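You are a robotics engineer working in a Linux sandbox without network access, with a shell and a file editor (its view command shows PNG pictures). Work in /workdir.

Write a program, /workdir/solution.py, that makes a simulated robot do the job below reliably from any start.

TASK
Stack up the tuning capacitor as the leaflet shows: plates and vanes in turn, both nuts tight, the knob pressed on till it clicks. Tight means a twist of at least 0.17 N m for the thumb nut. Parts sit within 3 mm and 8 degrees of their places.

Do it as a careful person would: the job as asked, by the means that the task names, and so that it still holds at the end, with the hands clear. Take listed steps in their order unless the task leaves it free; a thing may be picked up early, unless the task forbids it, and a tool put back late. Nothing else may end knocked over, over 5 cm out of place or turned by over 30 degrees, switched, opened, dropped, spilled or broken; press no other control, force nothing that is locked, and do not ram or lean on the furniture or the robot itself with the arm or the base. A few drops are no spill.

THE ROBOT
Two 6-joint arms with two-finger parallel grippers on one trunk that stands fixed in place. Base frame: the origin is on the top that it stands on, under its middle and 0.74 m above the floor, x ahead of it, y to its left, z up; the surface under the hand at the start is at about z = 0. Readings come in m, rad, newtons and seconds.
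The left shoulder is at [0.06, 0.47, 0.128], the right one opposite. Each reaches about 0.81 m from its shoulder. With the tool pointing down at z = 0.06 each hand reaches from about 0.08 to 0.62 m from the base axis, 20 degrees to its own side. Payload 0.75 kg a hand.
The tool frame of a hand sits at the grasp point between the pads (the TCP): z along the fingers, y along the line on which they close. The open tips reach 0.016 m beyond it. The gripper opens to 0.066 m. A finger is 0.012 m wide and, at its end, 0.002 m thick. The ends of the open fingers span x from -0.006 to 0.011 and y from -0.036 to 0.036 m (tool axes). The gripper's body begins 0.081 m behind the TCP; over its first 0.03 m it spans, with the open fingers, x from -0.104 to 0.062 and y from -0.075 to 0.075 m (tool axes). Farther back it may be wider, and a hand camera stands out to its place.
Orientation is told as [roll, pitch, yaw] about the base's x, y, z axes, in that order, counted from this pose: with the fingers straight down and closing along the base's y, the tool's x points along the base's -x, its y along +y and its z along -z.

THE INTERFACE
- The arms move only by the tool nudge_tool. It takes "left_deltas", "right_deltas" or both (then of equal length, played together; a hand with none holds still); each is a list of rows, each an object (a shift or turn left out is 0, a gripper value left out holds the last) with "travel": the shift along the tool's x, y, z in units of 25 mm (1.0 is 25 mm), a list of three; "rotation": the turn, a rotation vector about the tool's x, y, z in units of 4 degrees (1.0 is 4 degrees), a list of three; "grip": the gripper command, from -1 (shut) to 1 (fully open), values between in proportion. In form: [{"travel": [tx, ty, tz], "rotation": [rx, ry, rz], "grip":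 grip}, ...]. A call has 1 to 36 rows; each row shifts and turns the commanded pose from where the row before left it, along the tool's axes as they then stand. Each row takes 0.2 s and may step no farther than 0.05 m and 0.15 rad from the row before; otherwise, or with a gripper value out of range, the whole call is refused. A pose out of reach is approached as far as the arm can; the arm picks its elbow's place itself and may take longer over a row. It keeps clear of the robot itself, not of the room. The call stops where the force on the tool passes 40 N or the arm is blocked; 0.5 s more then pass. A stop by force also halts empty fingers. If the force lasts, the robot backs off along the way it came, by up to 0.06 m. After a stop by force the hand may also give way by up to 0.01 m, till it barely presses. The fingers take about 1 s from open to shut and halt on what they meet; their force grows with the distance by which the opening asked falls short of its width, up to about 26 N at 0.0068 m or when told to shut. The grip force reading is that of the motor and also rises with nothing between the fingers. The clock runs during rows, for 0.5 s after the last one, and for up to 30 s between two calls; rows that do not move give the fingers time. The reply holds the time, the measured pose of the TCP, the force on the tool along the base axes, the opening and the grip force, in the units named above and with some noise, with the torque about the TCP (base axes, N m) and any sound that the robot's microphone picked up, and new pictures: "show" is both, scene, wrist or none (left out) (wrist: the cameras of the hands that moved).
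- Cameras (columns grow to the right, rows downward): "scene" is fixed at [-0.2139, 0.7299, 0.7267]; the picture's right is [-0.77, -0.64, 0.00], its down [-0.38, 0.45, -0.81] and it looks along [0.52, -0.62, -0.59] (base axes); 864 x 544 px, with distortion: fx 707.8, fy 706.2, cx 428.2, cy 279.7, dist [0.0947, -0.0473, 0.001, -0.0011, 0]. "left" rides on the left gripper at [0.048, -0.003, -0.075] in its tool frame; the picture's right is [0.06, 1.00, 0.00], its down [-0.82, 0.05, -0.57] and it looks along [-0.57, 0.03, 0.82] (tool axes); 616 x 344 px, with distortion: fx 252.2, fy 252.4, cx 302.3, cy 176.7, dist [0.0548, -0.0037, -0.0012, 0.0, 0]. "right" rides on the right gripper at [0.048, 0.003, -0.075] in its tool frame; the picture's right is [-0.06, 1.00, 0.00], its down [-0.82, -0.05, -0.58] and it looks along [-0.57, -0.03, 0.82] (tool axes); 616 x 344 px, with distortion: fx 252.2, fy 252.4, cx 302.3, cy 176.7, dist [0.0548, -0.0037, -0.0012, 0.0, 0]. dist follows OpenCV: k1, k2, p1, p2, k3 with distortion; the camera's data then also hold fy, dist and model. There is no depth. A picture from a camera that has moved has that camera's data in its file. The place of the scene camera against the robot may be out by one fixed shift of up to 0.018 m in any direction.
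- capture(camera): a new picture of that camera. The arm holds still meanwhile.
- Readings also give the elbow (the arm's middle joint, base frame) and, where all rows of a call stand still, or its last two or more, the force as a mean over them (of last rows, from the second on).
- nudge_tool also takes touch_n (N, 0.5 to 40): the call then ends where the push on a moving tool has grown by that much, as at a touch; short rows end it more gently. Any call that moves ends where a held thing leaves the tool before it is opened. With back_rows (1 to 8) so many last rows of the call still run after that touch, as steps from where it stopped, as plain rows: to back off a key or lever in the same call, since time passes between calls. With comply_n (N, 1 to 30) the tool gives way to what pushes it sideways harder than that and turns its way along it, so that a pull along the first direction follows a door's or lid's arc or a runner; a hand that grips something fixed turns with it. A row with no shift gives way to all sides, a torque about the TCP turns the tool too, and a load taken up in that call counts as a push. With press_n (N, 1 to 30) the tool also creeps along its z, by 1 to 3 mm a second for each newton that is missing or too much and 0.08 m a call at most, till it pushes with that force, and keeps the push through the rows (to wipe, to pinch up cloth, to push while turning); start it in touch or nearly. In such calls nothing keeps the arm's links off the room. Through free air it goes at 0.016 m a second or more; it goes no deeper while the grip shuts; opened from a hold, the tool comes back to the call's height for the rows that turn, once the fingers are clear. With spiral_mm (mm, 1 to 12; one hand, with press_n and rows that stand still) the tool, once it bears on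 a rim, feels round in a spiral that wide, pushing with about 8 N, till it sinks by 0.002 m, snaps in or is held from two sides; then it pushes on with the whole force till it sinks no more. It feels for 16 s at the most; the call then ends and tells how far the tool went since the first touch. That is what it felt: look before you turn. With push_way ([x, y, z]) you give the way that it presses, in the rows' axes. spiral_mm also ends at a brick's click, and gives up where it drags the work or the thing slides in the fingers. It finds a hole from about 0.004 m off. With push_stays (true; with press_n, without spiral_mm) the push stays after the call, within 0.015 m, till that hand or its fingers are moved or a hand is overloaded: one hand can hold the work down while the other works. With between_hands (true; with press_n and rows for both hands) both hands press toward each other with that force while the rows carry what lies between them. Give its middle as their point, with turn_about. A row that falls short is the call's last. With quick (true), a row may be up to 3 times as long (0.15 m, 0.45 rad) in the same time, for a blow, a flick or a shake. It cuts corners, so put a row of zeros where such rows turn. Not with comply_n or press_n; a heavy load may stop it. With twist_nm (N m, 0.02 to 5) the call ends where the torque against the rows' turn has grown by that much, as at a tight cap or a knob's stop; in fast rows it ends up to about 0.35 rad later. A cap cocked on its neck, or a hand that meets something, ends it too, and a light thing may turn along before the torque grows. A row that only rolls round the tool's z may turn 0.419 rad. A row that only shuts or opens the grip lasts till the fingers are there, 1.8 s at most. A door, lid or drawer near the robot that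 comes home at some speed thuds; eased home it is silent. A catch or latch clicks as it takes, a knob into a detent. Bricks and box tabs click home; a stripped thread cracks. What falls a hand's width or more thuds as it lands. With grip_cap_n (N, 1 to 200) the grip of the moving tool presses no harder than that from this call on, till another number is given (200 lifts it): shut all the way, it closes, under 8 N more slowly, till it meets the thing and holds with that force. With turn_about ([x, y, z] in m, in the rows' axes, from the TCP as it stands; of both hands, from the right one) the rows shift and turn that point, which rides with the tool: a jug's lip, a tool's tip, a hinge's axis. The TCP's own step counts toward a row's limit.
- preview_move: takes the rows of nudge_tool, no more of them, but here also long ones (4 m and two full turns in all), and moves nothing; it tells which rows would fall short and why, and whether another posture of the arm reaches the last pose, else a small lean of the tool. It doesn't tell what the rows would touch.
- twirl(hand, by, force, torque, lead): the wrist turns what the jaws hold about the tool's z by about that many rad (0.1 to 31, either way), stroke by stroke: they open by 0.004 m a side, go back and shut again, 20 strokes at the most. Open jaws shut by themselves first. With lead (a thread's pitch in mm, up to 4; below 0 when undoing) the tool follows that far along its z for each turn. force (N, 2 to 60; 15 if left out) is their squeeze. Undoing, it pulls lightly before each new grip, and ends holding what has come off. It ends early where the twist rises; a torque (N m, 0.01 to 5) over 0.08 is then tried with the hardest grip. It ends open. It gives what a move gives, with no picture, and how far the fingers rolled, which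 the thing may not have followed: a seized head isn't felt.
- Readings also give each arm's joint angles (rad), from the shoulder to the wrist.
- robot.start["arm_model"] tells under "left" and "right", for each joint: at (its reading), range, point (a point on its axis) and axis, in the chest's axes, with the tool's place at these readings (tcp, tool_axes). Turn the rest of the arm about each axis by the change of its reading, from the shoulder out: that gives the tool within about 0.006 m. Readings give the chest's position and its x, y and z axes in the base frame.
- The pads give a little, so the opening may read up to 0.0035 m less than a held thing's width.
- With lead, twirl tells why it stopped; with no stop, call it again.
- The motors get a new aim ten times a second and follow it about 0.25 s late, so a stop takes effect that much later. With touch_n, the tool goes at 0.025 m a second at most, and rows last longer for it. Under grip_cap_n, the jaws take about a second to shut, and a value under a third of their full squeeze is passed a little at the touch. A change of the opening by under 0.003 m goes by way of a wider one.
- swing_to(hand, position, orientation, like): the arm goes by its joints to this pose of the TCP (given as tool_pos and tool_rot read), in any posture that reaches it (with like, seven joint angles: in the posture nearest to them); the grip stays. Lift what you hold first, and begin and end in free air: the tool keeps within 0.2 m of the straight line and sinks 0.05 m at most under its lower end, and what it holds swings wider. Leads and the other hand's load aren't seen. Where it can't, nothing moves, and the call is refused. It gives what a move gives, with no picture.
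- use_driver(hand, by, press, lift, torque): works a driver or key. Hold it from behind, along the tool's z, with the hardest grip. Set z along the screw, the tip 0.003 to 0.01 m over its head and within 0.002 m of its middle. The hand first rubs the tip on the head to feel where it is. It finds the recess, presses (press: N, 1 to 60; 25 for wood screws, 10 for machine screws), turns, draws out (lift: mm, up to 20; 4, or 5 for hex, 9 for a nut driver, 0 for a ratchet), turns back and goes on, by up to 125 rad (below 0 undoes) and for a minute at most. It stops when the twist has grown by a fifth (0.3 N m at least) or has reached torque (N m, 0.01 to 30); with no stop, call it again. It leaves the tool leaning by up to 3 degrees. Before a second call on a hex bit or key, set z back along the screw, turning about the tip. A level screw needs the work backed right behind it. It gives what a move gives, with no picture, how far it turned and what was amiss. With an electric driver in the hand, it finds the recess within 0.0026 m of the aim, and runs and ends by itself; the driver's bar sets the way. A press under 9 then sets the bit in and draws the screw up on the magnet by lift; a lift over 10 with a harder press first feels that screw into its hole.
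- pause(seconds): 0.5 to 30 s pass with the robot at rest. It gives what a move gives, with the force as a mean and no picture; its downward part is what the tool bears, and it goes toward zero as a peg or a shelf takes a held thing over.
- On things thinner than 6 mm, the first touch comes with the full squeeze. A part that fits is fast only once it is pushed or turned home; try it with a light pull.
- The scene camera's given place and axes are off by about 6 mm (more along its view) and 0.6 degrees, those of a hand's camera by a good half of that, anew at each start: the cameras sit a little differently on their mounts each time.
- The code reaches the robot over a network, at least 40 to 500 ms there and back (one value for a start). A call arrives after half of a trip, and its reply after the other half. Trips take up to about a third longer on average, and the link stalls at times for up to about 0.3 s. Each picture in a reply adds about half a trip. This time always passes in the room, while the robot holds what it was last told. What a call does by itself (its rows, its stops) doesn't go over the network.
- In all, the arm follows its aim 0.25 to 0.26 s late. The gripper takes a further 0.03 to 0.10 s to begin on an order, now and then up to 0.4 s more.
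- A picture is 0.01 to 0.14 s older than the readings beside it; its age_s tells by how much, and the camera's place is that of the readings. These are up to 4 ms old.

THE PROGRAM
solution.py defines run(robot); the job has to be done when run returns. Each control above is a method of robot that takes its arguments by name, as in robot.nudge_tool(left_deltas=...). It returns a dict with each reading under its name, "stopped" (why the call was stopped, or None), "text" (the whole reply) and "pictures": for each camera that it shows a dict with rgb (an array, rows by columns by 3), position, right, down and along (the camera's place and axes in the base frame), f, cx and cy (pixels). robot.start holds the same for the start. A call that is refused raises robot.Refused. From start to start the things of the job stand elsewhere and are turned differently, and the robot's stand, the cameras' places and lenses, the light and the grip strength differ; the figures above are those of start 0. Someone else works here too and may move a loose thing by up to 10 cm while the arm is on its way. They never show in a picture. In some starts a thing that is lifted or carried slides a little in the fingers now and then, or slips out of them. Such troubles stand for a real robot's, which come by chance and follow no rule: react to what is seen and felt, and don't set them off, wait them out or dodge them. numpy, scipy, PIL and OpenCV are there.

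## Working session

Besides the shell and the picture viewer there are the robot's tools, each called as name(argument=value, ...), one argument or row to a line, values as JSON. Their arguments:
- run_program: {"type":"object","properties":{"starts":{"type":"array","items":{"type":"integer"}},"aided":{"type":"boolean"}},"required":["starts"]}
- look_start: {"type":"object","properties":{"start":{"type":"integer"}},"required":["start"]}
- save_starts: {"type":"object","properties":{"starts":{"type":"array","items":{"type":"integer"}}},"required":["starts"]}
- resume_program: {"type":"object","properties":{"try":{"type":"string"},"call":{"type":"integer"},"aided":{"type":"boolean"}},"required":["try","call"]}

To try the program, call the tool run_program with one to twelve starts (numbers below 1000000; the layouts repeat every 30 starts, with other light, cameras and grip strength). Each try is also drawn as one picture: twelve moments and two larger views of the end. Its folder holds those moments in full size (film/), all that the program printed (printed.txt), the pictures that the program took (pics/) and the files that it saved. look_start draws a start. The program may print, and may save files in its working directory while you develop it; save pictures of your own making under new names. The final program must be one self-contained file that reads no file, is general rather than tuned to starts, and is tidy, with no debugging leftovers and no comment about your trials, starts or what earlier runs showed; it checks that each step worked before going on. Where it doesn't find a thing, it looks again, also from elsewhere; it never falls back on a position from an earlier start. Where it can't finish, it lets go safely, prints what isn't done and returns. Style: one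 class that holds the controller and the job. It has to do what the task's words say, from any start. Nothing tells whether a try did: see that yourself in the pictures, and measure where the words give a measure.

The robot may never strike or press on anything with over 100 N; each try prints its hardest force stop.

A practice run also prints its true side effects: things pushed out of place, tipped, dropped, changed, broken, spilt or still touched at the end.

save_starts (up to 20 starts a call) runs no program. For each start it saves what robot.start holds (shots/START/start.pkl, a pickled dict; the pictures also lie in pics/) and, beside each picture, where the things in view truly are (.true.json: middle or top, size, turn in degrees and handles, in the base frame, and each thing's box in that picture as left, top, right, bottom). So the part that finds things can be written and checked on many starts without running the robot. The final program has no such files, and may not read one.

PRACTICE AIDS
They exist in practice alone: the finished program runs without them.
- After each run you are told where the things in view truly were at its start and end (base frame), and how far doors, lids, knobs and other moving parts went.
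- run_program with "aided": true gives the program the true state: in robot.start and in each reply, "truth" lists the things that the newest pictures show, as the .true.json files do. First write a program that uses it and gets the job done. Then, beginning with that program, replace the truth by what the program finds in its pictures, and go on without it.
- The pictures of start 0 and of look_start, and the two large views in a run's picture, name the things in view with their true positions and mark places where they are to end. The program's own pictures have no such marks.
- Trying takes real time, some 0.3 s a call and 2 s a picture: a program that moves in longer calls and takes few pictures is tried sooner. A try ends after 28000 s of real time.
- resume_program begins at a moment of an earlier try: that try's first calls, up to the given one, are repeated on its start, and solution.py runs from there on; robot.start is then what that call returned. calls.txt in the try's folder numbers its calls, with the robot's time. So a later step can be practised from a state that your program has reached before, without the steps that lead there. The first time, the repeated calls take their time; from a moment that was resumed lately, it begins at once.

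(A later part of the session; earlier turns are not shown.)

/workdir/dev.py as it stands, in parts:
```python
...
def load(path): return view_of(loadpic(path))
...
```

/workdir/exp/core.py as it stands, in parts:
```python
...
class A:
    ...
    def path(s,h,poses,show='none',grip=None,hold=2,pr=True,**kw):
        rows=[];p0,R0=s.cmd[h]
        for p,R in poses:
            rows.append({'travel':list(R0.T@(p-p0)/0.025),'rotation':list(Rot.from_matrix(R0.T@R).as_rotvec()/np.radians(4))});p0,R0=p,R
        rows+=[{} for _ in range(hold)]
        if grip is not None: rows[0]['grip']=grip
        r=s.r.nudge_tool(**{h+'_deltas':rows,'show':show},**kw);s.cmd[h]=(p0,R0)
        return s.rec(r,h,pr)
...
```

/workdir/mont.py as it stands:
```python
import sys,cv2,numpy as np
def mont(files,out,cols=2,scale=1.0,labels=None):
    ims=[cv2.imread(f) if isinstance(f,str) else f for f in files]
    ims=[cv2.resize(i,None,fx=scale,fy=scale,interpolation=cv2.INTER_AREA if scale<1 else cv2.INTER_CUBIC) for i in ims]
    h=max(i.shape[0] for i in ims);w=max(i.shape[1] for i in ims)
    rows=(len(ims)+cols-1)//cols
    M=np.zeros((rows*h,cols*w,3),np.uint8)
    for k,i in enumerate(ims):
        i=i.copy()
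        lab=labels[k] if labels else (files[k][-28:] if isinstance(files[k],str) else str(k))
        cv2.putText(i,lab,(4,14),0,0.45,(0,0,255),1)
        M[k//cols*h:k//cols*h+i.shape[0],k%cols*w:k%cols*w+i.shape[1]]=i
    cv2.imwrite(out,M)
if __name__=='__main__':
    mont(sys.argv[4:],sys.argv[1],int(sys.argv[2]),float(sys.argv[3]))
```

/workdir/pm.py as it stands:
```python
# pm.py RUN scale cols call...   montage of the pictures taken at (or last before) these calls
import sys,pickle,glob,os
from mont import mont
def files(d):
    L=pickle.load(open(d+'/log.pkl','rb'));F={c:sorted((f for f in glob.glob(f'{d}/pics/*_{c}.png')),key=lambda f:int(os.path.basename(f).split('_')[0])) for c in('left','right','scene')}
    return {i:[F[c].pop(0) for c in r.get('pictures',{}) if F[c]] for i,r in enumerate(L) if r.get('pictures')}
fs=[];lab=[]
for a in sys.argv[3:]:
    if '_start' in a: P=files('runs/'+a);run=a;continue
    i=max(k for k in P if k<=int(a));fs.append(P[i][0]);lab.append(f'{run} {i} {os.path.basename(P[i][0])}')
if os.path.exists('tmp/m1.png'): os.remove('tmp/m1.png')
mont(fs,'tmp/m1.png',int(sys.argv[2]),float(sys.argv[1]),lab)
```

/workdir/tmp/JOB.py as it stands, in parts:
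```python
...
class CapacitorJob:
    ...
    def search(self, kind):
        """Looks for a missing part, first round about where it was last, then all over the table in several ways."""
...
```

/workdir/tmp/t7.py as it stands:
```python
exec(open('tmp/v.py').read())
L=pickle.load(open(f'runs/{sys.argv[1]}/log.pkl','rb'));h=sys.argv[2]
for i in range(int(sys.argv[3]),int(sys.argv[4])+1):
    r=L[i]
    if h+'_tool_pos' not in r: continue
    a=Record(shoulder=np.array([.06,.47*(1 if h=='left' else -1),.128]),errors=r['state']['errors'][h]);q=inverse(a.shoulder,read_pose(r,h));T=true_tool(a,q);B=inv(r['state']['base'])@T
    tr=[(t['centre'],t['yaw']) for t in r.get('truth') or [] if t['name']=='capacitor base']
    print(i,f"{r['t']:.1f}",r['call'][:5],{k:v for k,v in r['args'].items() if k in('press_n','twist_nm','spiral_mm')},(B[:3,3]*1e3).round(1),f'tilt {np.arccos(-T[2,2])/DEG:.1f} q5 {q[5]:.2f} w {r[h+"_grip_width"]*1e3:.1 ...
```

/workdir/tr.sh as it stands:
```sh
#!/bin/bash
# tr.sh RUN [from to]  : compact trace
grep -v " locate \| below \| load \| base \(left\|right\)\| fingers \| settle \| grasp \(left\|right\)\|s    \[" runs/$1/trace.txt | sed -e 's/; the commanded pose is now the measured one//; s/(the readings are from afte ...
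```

```bash
cd /workdir; ./tr.sh 027_start10 373 470 | head -60; grep -n "thumb nut" runs/027_start10/trace.txt | grep -v "grasp " | awk '$1+0>0' | sed -n 1,40p | cut -c1-140
```

```text
373 1165s SEAT thumb nut 0.84 78 [0.2 0.1 -0.1 30.9 -9.6 0.1] -0.39
373 1165s TRUTH ((red col [280.0 -31.0 83.0] 61.00 0) (thumb n [310.0 -76.0 85.0] 94.00 0))
373 1165s ===== 11 thumb nut 0
378 1183s at grasp [0.0000 0.0000 0.0000] [-1.1 0.6 -1.8 2.1 -0.5 0.5] (0.40 -0.30 1.90)
379 1185s shut 0.0000 0.0248
381 1190s ===== 11 thumb nut 1
386 1218s LOST thumb nut [0.6009 -0.3901 -0.0008]
386 1218s ===== 11 thumb nut 2
396 1280s at grasp [0.0000 0.0000 0.0000] [-0.7 0.4 0.5 2.1 -0.4 1.9] (-0.30 0.50 2.20)
397 1282s shut 0.0003 0.0248
399 1286s ===== 11 thumb nut 3
411 1350s at grasp [0.0000 0.0000 0.0000] [-0.1 -0.4 -1.0 1.6 -1.2 1.3] (-2.30 1.60 9.00)
412 1352s shut 0.0000 0.0248
414 1356s ===== 11 thumb nut 4
425 1416s at grasp [0.0000 0.0000 0.0000] [0.4 1.9 -5.1 -8.3 -4.7 -0.2] (2.20 6.30 12.10)
426 1417s shut 0.0000 0.0248
428 1422s ===== 11 thumb nut 5
440 1481s at grasp [0.0000 0.0000 0.0000] [-0.3 1.6 -0.0 -3.0 -1.6 2.4] (-1.40 2.60 5.60)
441 1483s shut 0.0000 0.0248
443 1488s ===== 11 thumb nut 6
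456 1560s at grasp [0.0000 0.0000 0.0000] [1.2 -0.4 -0.2 4.8 -0.8 -2.7] (0.90 1.70 0.50)
457 1562s shut 0.0000 0.0248
459 1567s ===== 11 thumb nut 7
470 1627s at grasp [0.0000 0.0000 0.0000] [-1.0 -0.7 -1.8 -0.2 -3.3 -1.3] (-3.20 2.60 10.30)
60:27 130s locate thumb nut (0.86 79 [0.6043 -0.3884 0.0005] 0.21)
61:27 130s locate thumb nut (0.88 79 [0.6046 -0.3876 0.0030] 0.18)
62:27 130s locate thumb nut (0.86 80 [0.6011 -0.3844 0.0086] 0.14)
63:27 130s locate thumb nut (0.88 79 [0.3705 -0.3796 0.0170] 1.41)
64:27 130s locate thumb nut (0.96 70 [0.3701 -0.3830 0.0036] 0.72)
65:27 130s locate thumb nut (0.90 72 [0.3686 -0.3812 0.0086] 1.10)
66:27 130s locate thumb nut (0.46 76 [0.3427 -0.2448 0.0135] 44.21)
67:27 130s locate thumb nut (0.35 63 [0.1612 -0.5038 0.0124] 0.42)
68:27 130s locate thumb nut (0.58 78 [0.2465 -0.2454 0.0088] 102.83)
69:27 130s locate thumb nut (0.58 77 [0.2438 -0.2562 0.0137] 62.04)
70:27 130s locate thumb nut (0.60 75 [0.2599 -0.5251 0.0115] 45.37)
71:27 130s locate thumb nut (0.46 79 [0.2343 -0.5781 0.0080] 57.40)
72:27 130s locate thumb nut (0.63 72 [0.4994 0.0698 0.0170] 136.30)
73:27 130s locate thumb nut (0.55 78 [0.4959 0.0812 0.0175] 56.37)
74:27 130s locate thumb nut (0.55 78 [0.4555 -0.2525 0.0119] 93.38)
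75:27 130s locate thumb nut (0.58 73 [0.5426 -0.2432 0.0282] 129.23)
76:27 130s locate thumb nut (0.50 77 [0.2324 -0.5357 0.0136] 107.03)
77:27 130s locate thumb nut (0.26 71 [0.7314 0.4273 0.0132] 0.47)
78:27 130s locate thumb nut (0.44 54 [0.7303 0.3012 0.0197] 135.37)
79:27 130s locate thumb nut (0.52 78 [0.5043 0.1946 0.0114] 101.56)
80:27 130s locate thumb nut (0.39 78 [0.4154 -0.2302 0.0014] 43.91)
81:27 130s locate thumb nut (0.81 59 [0.4975 0.2862 0.0088] 102.43)
82:27 130s locate thumb nut (0.38 79 [0.4920 0.2779 0.0197] 1.57)
83:27 130s locate thumb nut (0.49 63 [0.5021 0.2757 0.0155] 76.54)
84:27 130s locate thumb nut (0.60 77 [0.2381 0.1808 0.0077] 61.90)
85:27 130s locate thumb nut (0.26 56 [0.4954 -0.2813 0.0051] 0.29)
86:27 130s locate thumb nut (0.98 52 [0.5406 -0.0745 0.0275] 93.41)
87:27 130s locate thumb nut (0.65 73 [0.5400 -0.0839 0.0223] 76.84)
88:27 130s locate thumb nut (0.34 68 [0.5377 -0.0719 0.0228] 96.25)
89:27 130s found thumb nut 44 ((0.89 [0.6046 -0.3876 0.0030]) (0.79 [0.3705 -0.3796 0.0170]))
324:231 771s found thumb nut 0 ((0.89 [0.6046 -0.3876 0.0030]) (0.79 [0.3705 -0.3796 0.0170]))
401:309 983s ===== 10 thumb nut 0
405:310 990s locate thumb nut (0.76 72 [0.3721 -0.3813 0.0102] 0.87)
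407:312 996s locate thumb nut (0.78 78 [0.3707 -0.3814 0.0144] 0.48)
434:373 1165s SEAT thumb nut 0.84 78 [0.2 0.1 -0.1 30.9 -9.6 0.1] -0.39 (0.83 0.84 0.46 0.31 0.36 0.31)
436:373 1165s ===== 11 thumb nut 0
438:374 1173s locate thumb nut (0.93 70 [0.6011 -0.3906 0.0022] 1.53)
440:376 1178s locate thumb nut (0.0352 71 [0.6073 -0.3971 0.0114] 3.28)
441:376 1178s locate thumb nut (0.15 71 [0.6021 -0.4069 0.0195] 7.77)
445:381 1190s ===== 11 thumb nut 1
```

```bash
cd /workdir; sed -n 436,480p runs/027_start10/trace.txt | cut -c1-150; python3 pm.py 0.8 3 027_start10 374 376 381 382 384 386 388 392 394
```

```text
373 1165s ===== 11 thumb nut 0
373 1165s grasp right 5 0.62 5.63 7.84
374 1173s locate thumb nut (0.93 70 [0.6011 -0.3906 0.0022] 1.53)
374 1173s grasp right 5 0.62 5.30 7.83
376 1178s locate thumb nut (0.0352 71 [0.6073 -0.3971 0.0114] 3.28)
376 1178s locate thumb nut (0.15 71 [0.6021 -0.4069 0.0195] 7.77)
377 1181s settle 1 [-0.1 -0.2 2.9]
378 1183s at grasp [0.0000 0.0000 0.0000] [-1.1 0.6 -1.8 2.1 -0.5 0.5] (0.40 -0.30 1.90)
379 1185s shut 0.0000 0.0248
381 1190s ===== 11 thumb nut 1
381 1190s grasp right 3 0.71 5.55 6.78
382 1194s locate thumb nut (0.0149 71 [0.6017 -0.3989 0.0042] 2.49)
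382 1194s locate thumb nut (0.0550 71 [0.6047 -0.4079 0.0255] 7.21)
386 1218s locate thumb nut (0.0138 72 [0.6149 -0.3941 0.0257] 5.48)
386 1218s locate thumb nut (0.0884 76 [0.5920 -0.4049 0.0018] 5.50)
386 1218s locate thumb nut (0.0050 78 [0.5812 -0.3822 0.0004] 7.89)
386 1218s locate thumb nut (0.0000 72 [0.5996 -0.3819 0.0099] 2.83)
386 1218s locate thumb nut (0.0138 72 [0.6149 -0.3941 0.0257] 5.48)
386 1218s LOST thumb nut [0.6009 -0.3901 -0.0008]
386 1218s ===== 11 thumb nut 2
386 1218s grasp right 8 3.43 7.86 25.81
387 1229s locate thumb nut (0.21 79 [0.2447 -0.2491 0.0067] 1.14)
391 1257s locate thumb nut (0.55 77 [0.2412 -0.2486 0.0034] 97.59)
391 1257s locate thumb nut (0.70 76 [0.2549 -0.2440 0.0283] 91.52)
391 1257s locate thumb nut (0.47 80 [0.2448 -0.2434 0.0067] 48.74)
391 1257s locate thumb nut (0.70 76 [0.2549 -0.2440 0.0283] 91.52)
391 1257s grasp right 8 3.18 7.93 6.76
392 1268s locate thumb nut (0.50 58 [0.2605 -0.2429 0.0327] 94.84)
392 1268s locate thumb nut (0.52 76 [0.2473 -0.2456 0.0017] 94.62)
392 1268s grasp right 8 3.18 7.31 6.76
394 1274s locate thumb nut (0.57 77 [0.2593 -0.2426 0.0357] 93.43)
394 1274s locate thumb nut (0.65 78 [0.2462 -0.2456 0.0020] 94.21)
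395 1277s settle 1 [1.0 -0.0 -0.9]
396 1280s at grasp [0.0000 0.0000 0.0000] [-0.7 0.4 0.5 2.1 -0.4 1.9] (-0.30 0.50 2.20)
397 1282s shut 0.0003 0.0248
399 1286s ===== 11 thumb nut 3
399 1286s grasp right 0 3.18 7.86 6.76
400 1294s locate thumb nut (0.69 61 [0.2509 -0.2437 0.0261] 92.59)
400 1294s locate thumb nut (0.69 60 [0.2508 -0.2437 0.0255] 92.56)
405 1327s locate thumb nut (0.56 78 [0.2408 -0.2487 0.0031] 93.56)
405 1327s locate thumb nut (0.47 59 [0.2452 -0.2439 0.0071] 43.63)
405 1327s locate thumb nut (0.68 78 [0.2452 -0.2446 0.0128] 92.69)
405 1327s locate thumb nut (0.57 60 [0.2590 -0.2434 0.0374] 92.70)
405 1327s locate thumb nut (0.68 78 [0.2452 -0.2446 0.0128] 92.69)
405 1327s grasp right 15 3.22 7.93 27.41
```

View /workdir/tmp/m1.png

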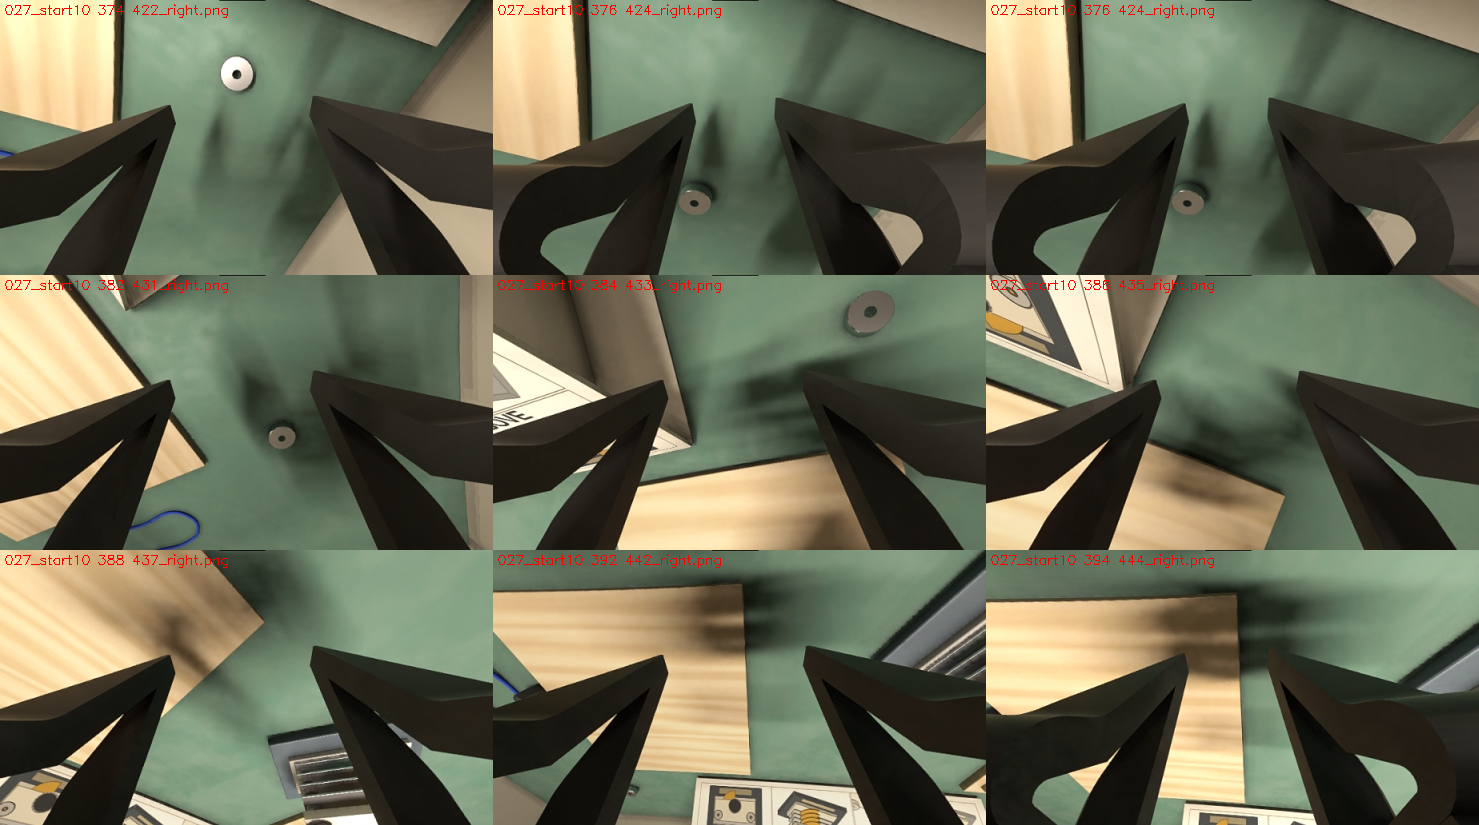

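```bash
cd /workdir; awk '$1>=250 && $1<=300' runs/027_start1/trace.txt | grep -v " locate " | cut -c1-170; cat src/p_mount.py
```

```text
250 750s below (0.79 178 [-0.6 -0.8 0.2 1.7 3.4 2.8])
250 750s SEAT vane 0.82 142 [0.3 -0.3 0.1 -9.8 12.0 2.2] -0.0062 (0.82 0.81 0.80 0.37 0.26 0.31 0.26 0.27 0.22 0.12 0.13 0.13 0.13 0.10 0.0800 0.0800 0.55 0.23 0.24 0.25 
250 750s TRUTH ((notched [242.0 6.0 65.0] 71.00 0) (brass v [272.0 11.0 65.0] 71.00 0))
250 750s ===== 8 end plate 0
250 750s grasp left 2 0.0100 0.34 0.56
252 758s grasp left 0 0.82 0.94 0.60
255 764s settle 1 [-1.1 -0.2 -0.8]
256 765s at grasp [-0.0230 -0.1834 -0.0306] [0.5 0.0 -0.1 -1.2 -0.7 3.1] (-0.70 -0.40 7.90)
257 767s shut 0.0533 0.0540
258 770s load (0.91 84 [-0.6 0.3 -0.5 -7.6 -1.4 14.0])
260 777s load (0.92 84 [0.0 -0.1 -0.1 8.1 2.7 -2.5])
260 777s below None
260 777s below (0.0000 0 [24.5 -5.2 -1.1 -18.7 -124.6 -172.3])
260 777s put down end plate [-0.0129 0.1279 0.0180]
263 784s SOUND heard thud
264 784s TIGHT ROUTE 0.0129 (-0.0513 -0.0507 -0.0345 -0.0161 0.0022 0.0022 0.0030)
265 786s base left (0.63 41 [4.1 4.9 4.1 49.9 26.9 -40.7])
266 795s base left (0.61 319 [-1.7 -2.7 0.2 12.6 -6.4 -2.3])
266 795s TIGHT ROUTE 0.0220 (0.0077 0.0060 -0.0056 0.0060 0.0082 0.0060 0.0060)
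269 803s base left None
272 810s base left None
272 810s calibrated left [-1.1 1.0 -0.5 2.9 2.2 2.8] [1.4 -0.1 5.4] [0.3 -0.0 0.0 0.0 -0.0 1.2]
290 863s found base 0.87 [0.2 0.0 -0.0 -0.0 0.0 1.2]
292 874s base left (0.84 125 [-7.5 -12.1 -8.3 -128.8 -1.3 -4.2])
293 883s STOPPED stopped in row 27 (left hand): the arm was blocked; the commanded pose is now the measured one
295 891s base left (0.71 262 [3.3 -1.6 -1.3 -52.7 -13.8 14.9])
295 891s calibrated left [-1.1 1.0 -0.6 2.9 2.2 2.7] [1.4 -0.1 5.5] [0.2 0.0 -0.0 -0.0 -0.0 1.2]
297 906s base right (0.82 238 [-0.2 1.2 -0.4 -2.0 -5.3 -3.0])
299 918s base right (0.73 328 [-0.0 0.5 -0.4 -1.9 5.8 1.6])
299 918s calibrated right [0.8 1.2 -0.6 -2.9 2.9 2.5] [-1.6 2.6 2.2] [0.2 0.0 -0.0 -0.0 -0.0 1.2]
299 918s ===== 8 end plate 1
299 918s grasp left 2 0.0000 0.39 0.0000

    # ------------------------------------------------------------ putting parts on

    def thread(self, arm, step):
        """Gets the carried part started on its pins and gives its seat as this arm sees it; else puts it down."""
        load, kind = arm.load, step.kind
        rise, angle = step.mouth - step.seat[2, 3], None

        def tool_at(height):
            return seat @ shift(z=rise + height) @ inv(load.T)

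        for attempt in range(7):
            mounting = self.mounting(arm, step, load.T, load.width)
            if mounting is None:
                break
            if attempt == 0:
                angle = mounting.angle
                seat = self.base @ step.seat @ pose(rot_z(angle))
                high = readings_for(arm, tool_at(0.03))
                self.travel(arm, readings_for(arm, tool_at(0.012)) - (0, 0.035, 0, 0, 0, 0) if high is None else high, still=0)
            self.retreat(arm, tool_at(0.011), still=2, show='wrist')
            view = self.check_load(arm, 0.002)
            if view is None:
                return None
            base = self.base_below(view)
            if base is None and not self.base_fresh:
                self.put_down(arm, [apply(self.base, corner) for corner in itertools.product((-0.08, 0.08), (-0.08, 0.08), [0])])
                self.find_base_again()
                return None
            seat = (self.base if base is None else base) @ step.seat @ pose(rot_z(angle))
            aside = shift(*(0.0009 * (attempt > 1) * rot_z(2.4 * attempt)[:, 0]))
            q = readings_for(arm, aside @ tool_at(0))
            if q is None:
                break
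            dip = np.array([0, 1 / norm(tool_at(0)[:2, 3] - arm.shoulder[:2]), 0, 0, 0, 0])
            self.settle(arm, q - 0.006 * dip, apply(load.T, kind.holes), kind.aim_within / 2)
            before = load.T
            self.say('over', self.offsets(arm, seat @ shift(z=rise)))  #dbg
            self.send(arm, [arm.aim + kind.plunge * dip], stride=0.003, still=2, show='wrist')
            if self.check_load(arm, 0.002) is None:
                return None
            holes = apply(inv(seat @ shift(z=rise)) @ true_tool(arm, arm.q) @ load.T, kind.holes)
            tipped = norm(np.cross(before[:3, 2], load.T[:3, 2]))
            self.say('plunged', self.offsets(arm, seat @ shift(z=rise)), tipped, self.reply[arm.hand + '_force'])  #dbg
            if holes[:, 2].max() < -kind.started and tipped < 0.06 + 0.06 * kind.round:
                return seat
            self.send(arm, [arm.aim - (kind.plunge + 0.018) * dip], stride=0.005, still=0)
        self.put_down(arm, taker=self.nearest_arm(step, arm))
        return None

    def nearest_arm(self, step, preferred):
        """The preferred arm if the seat of this step is well within its reach, else the nearer one."""
        def distance(arm):
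            return np.linalg.norm(apply(self.base @ step.seat, step.kind.holes * 0.75)[:, :2] - arm.shoulder[:2], axis=1).min()

        return preferred if distance(preferred) < 0.55 else min(self.arms, key=distance)

    def offsets(self, arm, T):  #dbg
        return (apply(inv(T) @ true_tool(arm, arm.q) @ arm.load.T, arm.load.kind.holes) - arm.load.kind.holes).ravel() * 1e3  #dbg

    def lower(self, arm, step, seat):
        """Lets a started part down to its seat, in stages; where it catches, it is eased up and turned a little."""
        def height():
            return apply(inv(seat) @ true_tool(arm, arm.q) @ arm.load.T, step.kind.holes)[:, 2].mean()

        def go(a, b, yaw, **options):
            return self.slide(arm, *(seat @ flat(0, 0, yaw, z) @ inv(arm.load.T) for z in (a, b)), step=0.006, **options)

        goals = [-0.002]
        if step.kind is VANE and step.seat[2, 3] < SQUARE_TOP - 0.015 and height() > SQUARE_TOP - step.seat[2, 3] - 0.005:
            goals.insert(0, SQUARE_TOP - 0.011 - step.seat[2, 3])
        for goal in goals:
            for yaw in np.array([0, 0, 0.06, -0.06, 0.12, -0.12]) * (step.kind is VANE):
                go(height(), goal, yaw)
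                self.say('lowered', goal, self.offsets(arm, seat), self.reply[arm.hand + '_force'])  #dbg
                if height() < max(goal, 0) + 0.0065 or step.kind is KNOB:
                    break
                go(height(), height() + 0.006, yaw, still=2)
                self.inspect_load(self.look(arm), 0.002)
        if step.kind is KNOB and not self.clicked():
            self.send(arm, [], still=8, press_n=11)

    def widest_opening(self, T, width):
        pins = apply(self.base, PINS)
        return width + max((0.016, 0.012, 0.009), key=lambda more: min(hand_gap(T, width + more, pins), 0.002) + more / 10)

    def release(self, arm):
        """Opens as wide as the pins allow and draws the hand up."""
        load, arm.load = arm.load, None
        if not arm.aim_known:
            self.swing(arm, arm.q)
        self.set_grip(arm, self.widest_opening(true_tool(arm, arm.q), load.width))
        self.rise(arm, SHAFT_TOP + 0.028, still=0)

    def on_pins(self, view, step):
        """The fit of a step's part on its pins, relative to its seat; None if nothing like it is there."""
        base, kind = self.base_below(view), step.kind
        seat = inv(view.T) @ (self.base if base is None else base) @ step.seat
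        heights = np.arange(0, step.mouth + 0.004 - step.seat[2, 3], 0.003)
        fits = [fit_shape(view, kind.shape, seat @ shift(z=z), (0.0006, 0.0006, 0.003, 0.04, 0.04, 0.05), (3, 2, 1.5)) for z in heights]
        if kind is VANE:
            fits += [fit_shape(view, kind.shape, seat @ flat(0, 0, yaw, z), (0.0006, 0.0006, 0.003, 0.04, 0.04, 0.1))
                     for yaw in (-0.3, -0.15, 0.15, 0.3) for z in heights[np.abs(heights + step.seat[2, 3] - SQUARE_TOP) < 0.006]]
        fit = max(fits, key=lambda fit: fit.score)
        self.say('SEAT', kind.name, fit.score, fit.count, twist_of(inv(seat) @ fit.T) * 1e3, colour_merit(view, kind, view.T @ fit.T), [round(f.score, 2) for f in fits])  #dbg
        if fit.score < (0.45 if kind.round else 0.53) or fit.count < 20 or colour_merit(view, kind, view.T @ fit.T) < 0.4 - 1.6 * fit.score:
            return None
        T = inv(seat) @ fit.T
        home = (apply(T, kind.holes)[:, 2].max() < (0.0045 if kind.round else 0.0028) and tilt_of(T) < 0.11
                and (kind.round or abs(yaw_of(T)) < 0.11))
        return Record(T=T, score=fit.score, home=home)

    def check_seat(self, arm, step):
        """How a step's part sits on its pins: as the hand over it sees it, and from other sides if that is unclear."""
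        seen = [self.on_pins(self.look(arm, grip=OPEN), step)]
        if seen[0] is None or seen[0].score < 0.6 or not seen[0].home:
            seen += [self.on_pins(view, step) for view in self.look_around(apply(self.base, step.seat[:3, 3]), 0.19, 2)]
        return max((fit for fit in seen if fit is not None), key=lambda fit: fit.score, default=None)

    def reseat(self, arm, step, held, seen):
        """Takes hold again of a part that hangs on its pins, in the grip that it came in, and lowers it anew."""
        goal = self.base @ step.seat @ seen.T @ inv(held.T)
        above = shift(z=SHAFT_TOP + 0.028 + TIP - goal[2, 3]) @ goal
        if readings_for(arm, goal) is None or readings_for(arm, above) is None:
            return
        self.make_way(arm)
        self.travel(arm, readings_for(arm, above), grip=self.widest_opening(goal, held.width))
        self.slide(arm, above, goal, step=0.007)
        self.set_grip(arm, 0)
        arm.load = held
        if abs(arm.width - held.width) < 0.004 and self.inspect_load(self.look(arm), 0.004):
            self.lower(arm, step, self.base @ step.seat @ pose(rot_z(yaw_of(seen.T) * step.kind.round)))
        self.release(arm)

    # ------------------------------------------------------------ the nuts and the knob

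    def astride(self, arm, step, height, heading=None, seat=None):
        """Readings with the hand upright over a step's seat and its tips at height; heading counts from the base's x."""
        seat = self.base @ step.seat if seat is None else seat
        poses = [seat @ pose(rot_z(a) @ DOWN, (0, 0, height + TIP)) @ shift(x=-0.002 * (heading is not None))
                 for a in (np.arange(6) if heading is None else (heading, heading + np.pi))]
        readings = [q for q in (readings_for(arm, T) for T in poses) if q is not None]
        return min(readings, key=lambda q: abs(q[5]) - 20 * min(self.clearance(arm, q, ASTRIDE, None, False), 0.02), default=None)

    def twist(self, arm, to, torque, step, **options):
        """Shuts the fingers on a nut and rolls them to this angle; tells whether the twist grew by torque on the way."""
        self.roll(arm, to, 0, step, twist_nm=torque, **options, **self.dbg_show)
        return 'torque' in (self.reply['stopped'] or '')

    def regrip(self, arm, q):
        """Lets go of a nut, centres the open hand on it and only then rolls to the readings q."""
        self.set_grip(arm, ASTRIDE)
        self.swing(arm, arm.q)
        self.move(arm, [np.r_[q[:5], arm.q[5]] - (0, 0.008, 0, 0, 0, 0), q - (0, 0.008, 0, 0, 0, 0), q], stride=0.03)

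    def stands_fast(self, arm, q):
        """Whether a nut withstands a slow twist of nearly as much as the fingers can pass on by friction."""
        self.regrip(arm, q)
        self.set_grip(arm, 0)
        fast = self.twist(arm, arm.aim[5] + 0.7, SLIP_LEVER * arm.strength, 0.08)
        self.say('fast', fast, arm.q[5] - q[5], arm.strength, self.reply[arm.hand + '_wrist_torque'], self.nut_truth(self.step))  #dbg
        return fast and arm.width > 0.02

    def run_down(self, arm, q, turns):
        """Spins a nut down its post in long strokes, for these turns and on till it stands fast; tells whether it does."""
        low, high = (max(a for a in np.arange(0, 2.76, 0.25)
                         if all(self.clearance(arm, np.r_[q[:5], side * b], ASTRIDE, None, False) > 0.005 for b in np.arange(0.25, a + 0.1, 0.25)))
                     for side in (-1, 1))
        done = 0.0
        for stroke in range(int(4 + 7 * (turns + 3) / max(low + high, 1))):
            off = norm((true_tool(arm, arm.q) - true_tool(arm, q))[:3, 3])
            if off > 0.0025 or not arm.aim_known:
                self.set_grip(arm, ASTRIDE)
                if not arm.aim_known:
                    self.swing(arm, arm.q)
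                self.move(arm, [np.r_[q[:5], arm.q[5]]], stride=0.004)
            self.roll(arm, -low, ASTRIDE)
            stiff = self.twist(arm, high, 0.25 if done + (low + high) / (2 * np.pi) < turns else SLIP_LEVER * arm.strength, 0.4)
            done += (arm.q[5] + low) / (2 * np.pi)
            self.say('stroke', done, off * 1e3, arm.width, self.reply[arm.hand + '_wrist_torque'], self.reply[arm.hand + '_grasp_force'], self.nut_truth(self.step))  #dbg
            if arm.width < 0.02:
                return False
            if done > turns + 1.4 * (not stiff):
                if self.stands_fast(arm, np.r_[q[:5], np.clip(arm.q[5], -low, max(-low, high - 0.7))]):
                    return True
                if done > turns + 3:
                    break
        return False

    def twist_tight(self, arm, q):
        """Twists a seated nut on in short strokes, with the fingertips pressing the stack together."""
        for stroke in range(3):
            self.regrip(arm, q)
            self.set_grip(arm, 0.03)
            self.send(arm, [], still=8, press_n=6)
            stiff = self.twist(arm, arm.aim[5] + 1.0, 0.27, 0.12, press_n=6)
            self.say('twist', not stiff, arm.q[5] - q[5], arm.width, self.reply[arm.hand + '_wrist_torque'], self.nut_truth(self.step))  #dbg
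            if stiff and stroke > 0:
                break

    def tighten(self, arm, step, seat, turns=5.6):
        """Screws down the nut that the hand is at, and lets go of it; tells whether it is tight."""
        arm.load, tight = None, False
        self.step = step  #dbg
        over, across = self.astride(arm, step, 0.005, seat=seat), self.astride(arm, step, 0.004, 0.7, seat)
        if over is not None and across is not None:
            self.run_down(arm, over, turns)
            if arm.width > 0.02:
                self.twist_tight(arm, across)
                tight = self.stands_fast(arm, across)
        self.set_grip(arm, ASTRIDE)
        self.rise(arm, SHAFT_TOP + 0.028, still=0)
        return tight

    def retighten(self, arm, step, turns):
        """Goes back to a nut that is on its post and screws it further down; tells whether it is tight."""
        above, over = (self.astride(arm, step, height) for height in (0.045, 0.005))
        if above is None or over is None:
            return False
        self.make_way(arm)
        base = self.base_below(self.look(arm, above, grip=ASTRIDE))
        return self.tighten(arm, step, (self.base if base is None else base) @ step.seat, turns)

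    def clicked(self):
        return max(self.sounds.rfind('snap'), self.sounds.rfind('click')) > self.sounds.rfind('pop')

    def press_knob(self, arm, step):
        """Pushes the knob on with the shut fingers, harder each time, till it clicks."""
        above, onto = (self.astride(arm, step, height, 0.0) for height in (0.05, 0.03))
        if above is None or onto is None:
            return
        self.make_way(arm)
        self.travel(arm, above, grip=0.008)
        self.move(arm, [onto], stride=0.006)
        for force in (10, 18, 28):
            self.send(arm, [], still=10, press_n=force)
            if self.clicked():
                break
        self.rise(arm, SHAFT_TOP + 0.03, still=0)
```

```bash
cd /workdir; cat tmp/t20.py | head -20; python3 tmp/t20.py 027_start1; python3 pm.py 0.8 3 027_start1 250 258 260 265 266 269 272 292 295;  python3 tmp/t7.py 027_start1 left 258 267
```

```text
import pickle,sys,numpy as np
for r in sys.argv[1:]:
    L=pickle.load(open(f'/workdir/runs/{r}/log.pkl','rb'))
    last=None;out=[]
    for i,e in enumerate(L):
        for t in e.get('truth') or []:
            if 'base' in t['name'] or 'frame' in t['name']:
                c=np.r_[t['centre'][:2],t['yaw']/1000]
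                if last is None or np.linalg.norm(c-last)>.006: out.append(f"{i}@{e['t']:.0f}s[{e['tag']}] {c[0]:.3f},{c[1]:.3f},{t['yaw']}");last=c
    print(r,' | '.join(out))
027_start1 0@0s[start] 0.311,0.092,89.0 | 60@246s[shift] 0.308,0.086,86.0 | 61@246s[shift] 0.301,0.076,80.0 | 62@248s[shift] 0.293,0.065,73.0 | 63@249s[shift] 0.288,0.053,72.0 | 64@250s[shift] 0.278,0.039,71.0 | 65@251s[shift] 0.270,0.026,71.0 | 66@252s[shift] 0.262,0.010,71.0 | 67@253s[shift] 0.256,0.002,71.0
258 769.8 nudge {} [519.6 -60.7  89.9] tilt 0.5 q5 0.17 w 53.3 [0.0, 0.2, -4.0] [-0.01, -0.11, -0.09] [([0.255, 0.002, 0.051], 71.0)] 
259 775.7 nudge {} [-29.1   3.4 152.6] tilt 0.4 q5 0.65 w 53.3 [1.8, -4.8, -0.3] [0.03, 0.07, 0.07] [([0.255, 0.002, 0.051], 71.0)] 
260 777.3 nudge {} [-27.4   1.8 131.2] tilt 0.4 q5 0.66 w 53.3 [0.5, -3.7, 0.7] [-0.02, 0.08, 0.06] [([0.255, 0.002, 0.051], 71.0)] 
261 781.3 nudge {} [ 34.4 283.3 142.5] tilt 2.0 q5 0.28 w 53.3 [0.2, -0.5, -0.7] [0.0, 0.01, -0.06] [([0.255, 0.002, 0.051], 71.0)] 
262 782.2 nudge {} [ 33.9 283.4 139.3] tilt 1.9 q5 0.28 w 53.3 [0.4, -0.6, 1.2] [0.0, -0.01, -0.04] [([0.255, 0.002, 0.051], 71.0)] 
263 783.5 nudge {} [ 33.9 283.7 138.9] tilt 1.9 q5 0.28 w 66.0 [0.5, 1.4, 1.1] [-0.03, -0.02, -0.02] [([0.255, 0.002, 0.051], 71.0)] 
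264 784.4 nudge {} [ 33.9 283.7 138.8] tilt 1.9 q5 0.28 w 66.0 [-0.1, 0.5, 0.7] [-0.04, -0.05, -0.06] [([0.255, 0.002, 0.051], 71.0)] 
265 785.5 nudge {} [ 34.  283.6 138.6] tilt 2.0 q5 0.28 w 66.0 [0.1, 1.1, 0.3] [-0.03, -0.08, -0.05] [([0.255, 0.002, 0.051], 71.0)] 
266 794.7 nudge {} [101.2 330.   91.1] tilt 51.1 q5 2.47 w 66.0 [-3.1, -1.8, 0.4] [0.03, 0.04, 0.08] [([0.255, 0.002, 0.051], 71.0)] 
267 800.8 nudge {} [270.4 456.5 166.1] tilt 16.7 q5 2.33 w 66.0 [0.8, -0.1, -2.7] [-0.05, 0.03, -0.09] [([0.255, 0.002, 0.051], 71.0)] 
```

View /workdir/tmp/m1.png

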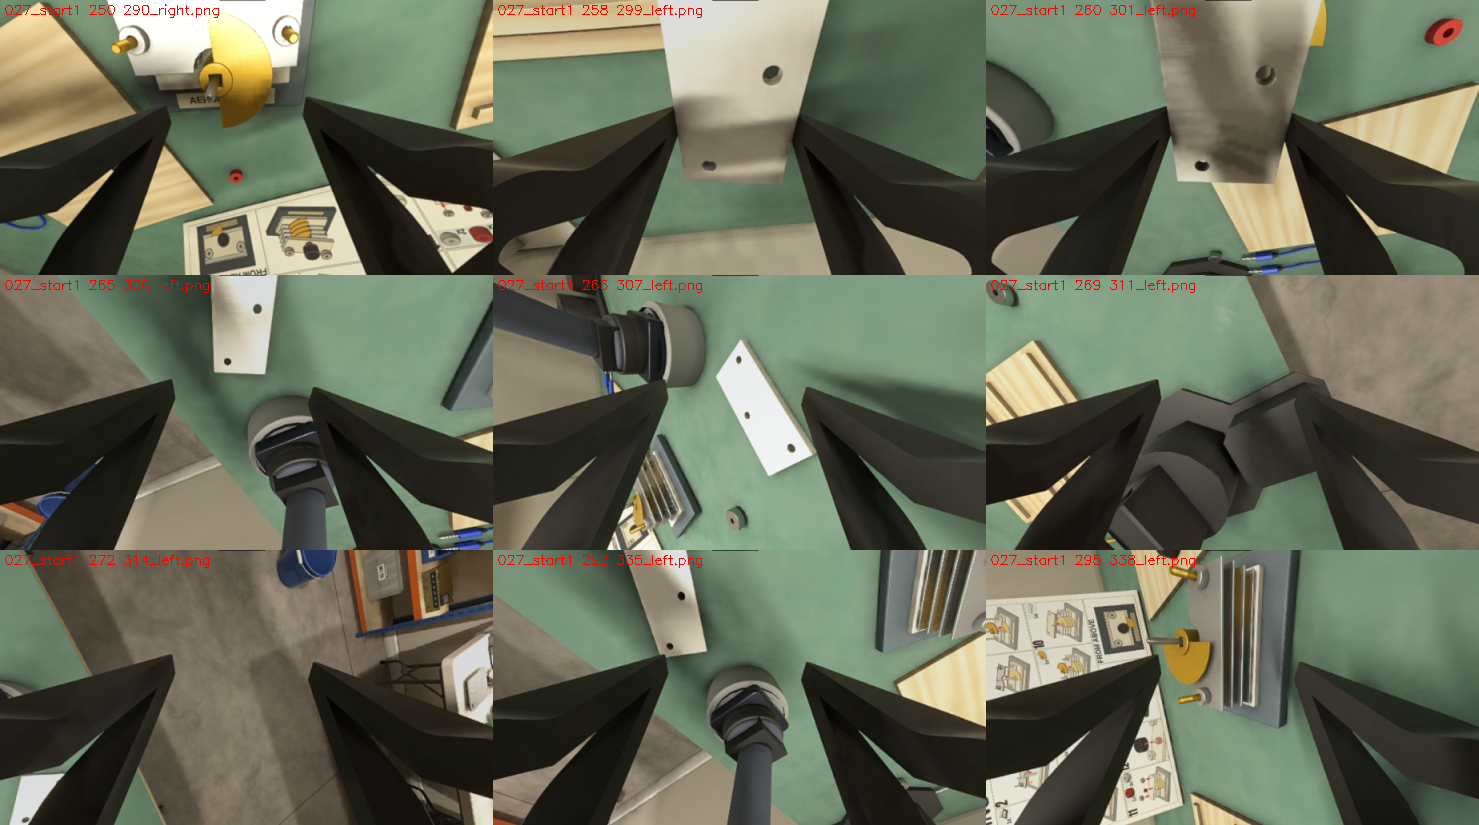

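```bash
cd /workdir; cat > tmp/t24.py <<'E'
exec(open('tmp/v.py').read())
run,h,a,b=sys.argv[1],sys.argv[2],int(sys.argv[3]),int(sys.argv[4])
L=pickle.load(open('runs/'+run+'/log.pkl','rb'))
for i in range(a,b+1):
    r=L[i]
    if h+'_tool_pos' in r: print(i,r['t'],r[h+'_tool_pos'],r[h+'_joint angles'],r['stopped'],'|',[l for l in r['text'].split('\n') if not l.startswith(('left_','right_','chest','t:'))][:3])
E
python3 tmp/t24.py 027_start1 left 260 269 | cut -c1-420; python3 tmp/t24.py 027_start1 left 291 294 | cut -c1-420; grep -n "def hand_spheres" -A24 src/*.py | cut -d- -f3-;  grep -n "def link_spheres" -A12 src/*.py | cut -d- -f3-
```

```text
260 777.3 [0.2396, -0.0297, 0.1309] [1.203, 0.628, 0.0, 0.96, 0.063, 1.522, -0.656] None | ["left joints allow a turn about the tool's z of: [2.269, -3.665]"]
261 781.3 [-0.0112, 0.1235, 0.1427] [1.759, 0.007, 0.0, 1.85, 0.026, 1.262, -0.283] None | ["left hand out of reach, approached as far as the arm can: row 14 (row 14: the arm would meet the robot's body; short by 0.012 m and 0.0 rad)", "left joints allow a turn about the tool's z of: [2.793, -3.316]"]
262 782.2 [-0.0114, 0.1231, 0.1395] [1.759, 0.01, 0.0, 1.859, 0.026, 1.25, -0.283] None | ["left hand out of reach, approached as far as the arm can: row 1 (row 1: the arm would meet the robot's body; short by 0.004 m and 0.0 rad)", "left joints allow a turn about the tool's z of: [2.793, -3.316]"]
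263 783.5 [-0.0117, 0.1232, 0.1391] [1.759, 0.01, 0.0, 1.859, 0.028, 1.25, -0.283] None | ["left joints allow a turn about the tool's z of: [2.793, -3.316]", 'heard: thud']
264 784.4 [-0.0117, 0.1232, 0.139] [1.759, 0.01, 0.0, 1.859, 0.028, 1.25, -0.283] None | ["left hand out of reach, approached as far as the arm can: row 1 (row 1: the arm would meet the robot's body; short by 0.035 m and 0.017 rad)", "left joints allow a turn about the tool's z of: [2.793, -3.316]"]
265 785.5 [-0.0116, 0.1233, 0.139] [1.759, 0.012, 0.0, 1.859, 0.028, 1.25, -0.281] None | ["left hand out of reach, approached as far as the arm can: row 1 (row 1: the arm would meet the robot's body; short by 0.034 m and 0.0 rad)", "left joints allow a turn about the tool's z of: [2.793, -3.316]"]
266 794.7 [-0.0289, 0.2109, 0.087] [2.066, -0.52, 0.0, 2.833, -1.669, 0.225, -2.466] None | ["left joints allow a turn about the tool's z of: [0.524, -0.524]"]
267 800.8 [-0.0919, 0.4112, 0.1629] [3.06, -0.665, 0.0, 2.381, -0.234, 1.44, -2.334] None | ['left hand out of reach, approached as far as the arm can: row 11 (row 11: joint 1 at its end (1 is at the shoulder); short by 0.04 m and 0.105 rad)', "left joints allow a turn about the tool's z of: [0.698, -5.236]"]
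268 801.6 [-0.0943, 0.4126, 0.1628] [3.06, -0.658, 0.0, 2.375, -0.229, 1.436, -2.264] None | ['left hand out of reach, approached as far as the arm can: row 1 (row 1: joint 1 at its end (1 is at the shoulder); short by 0.007 m and 0.07 rad)', "left joints allow a turn about the tool's z of: [0.698, -5.236]"]
269 802.9 [-0.0893, 0.4008, 0.1665] [3.046, -0.705, 0.0, 2.398, -0.279, 1.419, -2.166] None | ["left joints allow a turn about the tool's z of: [0.873, -5.061]"]
291 869.9 [0.3688, 0.2323, 0.3154] [0.686, 0.065, 0.0, 1.203, -0.058, 1.751, -1.606] None | ["right joints allow a turn about the tool's z of: [1.92, -4.014]"]
292 873.5 [0.0317, 0.0972, 0.1633] [1.688, 0.063, 0.0, 1.714, -0.079, 1.356, -0.504] None | ["left hand out of reach, approached as far as the arm can: row 14 (row 14: the arm would meet the robot's body; short by 0.039 m and 0.017 rad)", "left joints allow a turn about the tool's z of: [2.443, -3.491]"]
293 883.1 [0.0535, 0.1282, 0.1372] [1.656, -0.396, 0.0, 2.515, -0.529, 0.227, -2.916] stopped in row 27 (left hand): the arm was blocked; the commanded pose is now the measured one | ['left hand out of reach, approached as far as the arm can: row 26 (row 26: joint 6 at its end (1 is at the shoulder); short by 0.005 m and 0.122 rad)', "left joints allow a turn about the tool's z of: [0.175, -5.934]", 'stops so far: 1'
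294 884.0 [0.053, 0.1282, 0.1371] [1.656, -0.396, 0.0, 2.515, -0.517, 0.227, -2.92] None | ['stops so far: 1']
src/e_parts.py:123:def hand_spheres(width):
    """Centres and radii in the tool frame: eight for the fingers, four for their rail and camera, four for the wrist."""
    w = width / 2 / MM
    fingers = [(x, side * (w + y), z, r) for side in (-1, 1)
               for x, y, z, r in ((3, 1, 12, 7), (3, 7, -12, 16), (-9, 14, -48, 21), (11, 14, -43, 20))]
    body = [(0, -52, -94, 30), (0, 0, -94, 30), (0, 52, -94, 30), (50, 0, -80, 14), (-83, 0, -122, 32),
            (0, 0, -135, 34), (0, 0, -170, 36), (0, 0, -200, 38)]
    return np.array(fingers + body) * MM


def link_spheres(arm, q):
    """Centres and radii of the forearm, the elbow and the upper arm's corner, in the base frame."""
    q = q + arm.errors[:6]
    upper = rot_z(q[0]) @ rot_y(q[1])
    elbow, along = arm.shoulder + upper @ UPPER_ARM, (upper @ rot_y(q[2]))[:, 2]
    return np.array([(*(elbow + s * along), 0.04) for s in (0, 0.08, 0.16, 0.24)]
                    + [(*(arm.shoulder + 0.3 * upper[:, 2]), 0.05)])


def outside(*depths):
    """Distance from a body, given the distances beyond each of its bounding faces."""
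    depths = np.array(depths)
    return np.linalg.norm(np.maximum(depths, 0), axis=0) + np.minimum(depths.max(0), 0)


src/e_parts.py:133:def link_spheres(arm, q):
    """Centres and radii of the forearm, the elbow and the upper arm's corner, in the base frame."""
    q = q + arm.errors[:6]
    upper = rot_z(q[0]) @ rot_y(q[1])
    elbow, along = arm.shoulder + upper @ UPPER_ARM, (upper @ rot_y(q[2]))[:, 2]
    return np.array([(*(elbow + s * along), 0.04) for s in (0, 0.08, 0.16, 0.24)]
                    + [(*(arm.shoulder + 0.3 * upper[:, 2]), 0.05)])


def outside(*depths):
    """Distance from a body, given the distances beyond each of its bounding faces."""
    depths = np.array(depths)
    return np.linalg.norm(np.maximum(depths, 0), axis=0) + np.minimum(depths.max(0), 0)
```

```bash
cd /workdir; cat > tmp/t25.py <<'E'
import pickle,sys,re,os
for run in sys.argv[1:]:
    if not os.path.exists('runs/'+run+'/log.pkl'): continue
    L=pickle.load(open('runs/'+run+'/log.pkl','rb'));out=[]
    for i,r in enumerate(L):
        if r.get('call') in('nudge_tool','swing_to'):
            for l in r['text'].split('\n'):
                if 'out of reach' in l or 'short' in l:
                    h=l.split()[0];m=re.search(r'\(row \d+: (.*)\)',l)
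                    out.append(f"  {i} {r['tag']} {h} {r.get(h+'_tool_pos')} {(m.group(1) if m else l)[:90]}".replace("the arm would meet the robot's","").replace(' (1 is at the shoulder)','').replace('short by',''))
    if out: print(run,len(out));print('\n'.join(out[:6]))
E
python3 tmp/t25.py $(ls runs | grep -E '^02[567]_')
```

```text
025_start11 1
  373 step11 right [0.068, -0.363, 0.1621]  body;  0.01 m and 0.017 rad
026_start28 1
  385 step11 left [0.0663, 0.3657, 0.1658]  body;  0.005 m and 0.0 rad
027_start1 20
  261 step8 left [-0.0112, 0.1235, 0.1427]  body;  0.012 m and 0.0 rad
  262 step8 left [-0.0114, 0.1231, 0.1395]  body;  0.004 m and 0.0 rad
  264 step8 left [-0.0117, 0.1232, 0.139]  body;  0.035 m and 0.017 rad
  265 step8 left [-0.0116, 0.1233, 0.139]  body;  0.034 m and 0.0 rad
  267 step8 left [-0.0919, 0.4112, 0.1629] joint 1 at its end;  0.04 m and 0.105 rad
  268 step8 left [-0.0943, 0.4126, 0.1628] joint 1 at its end;  0.007 m and 0.07 rad
```

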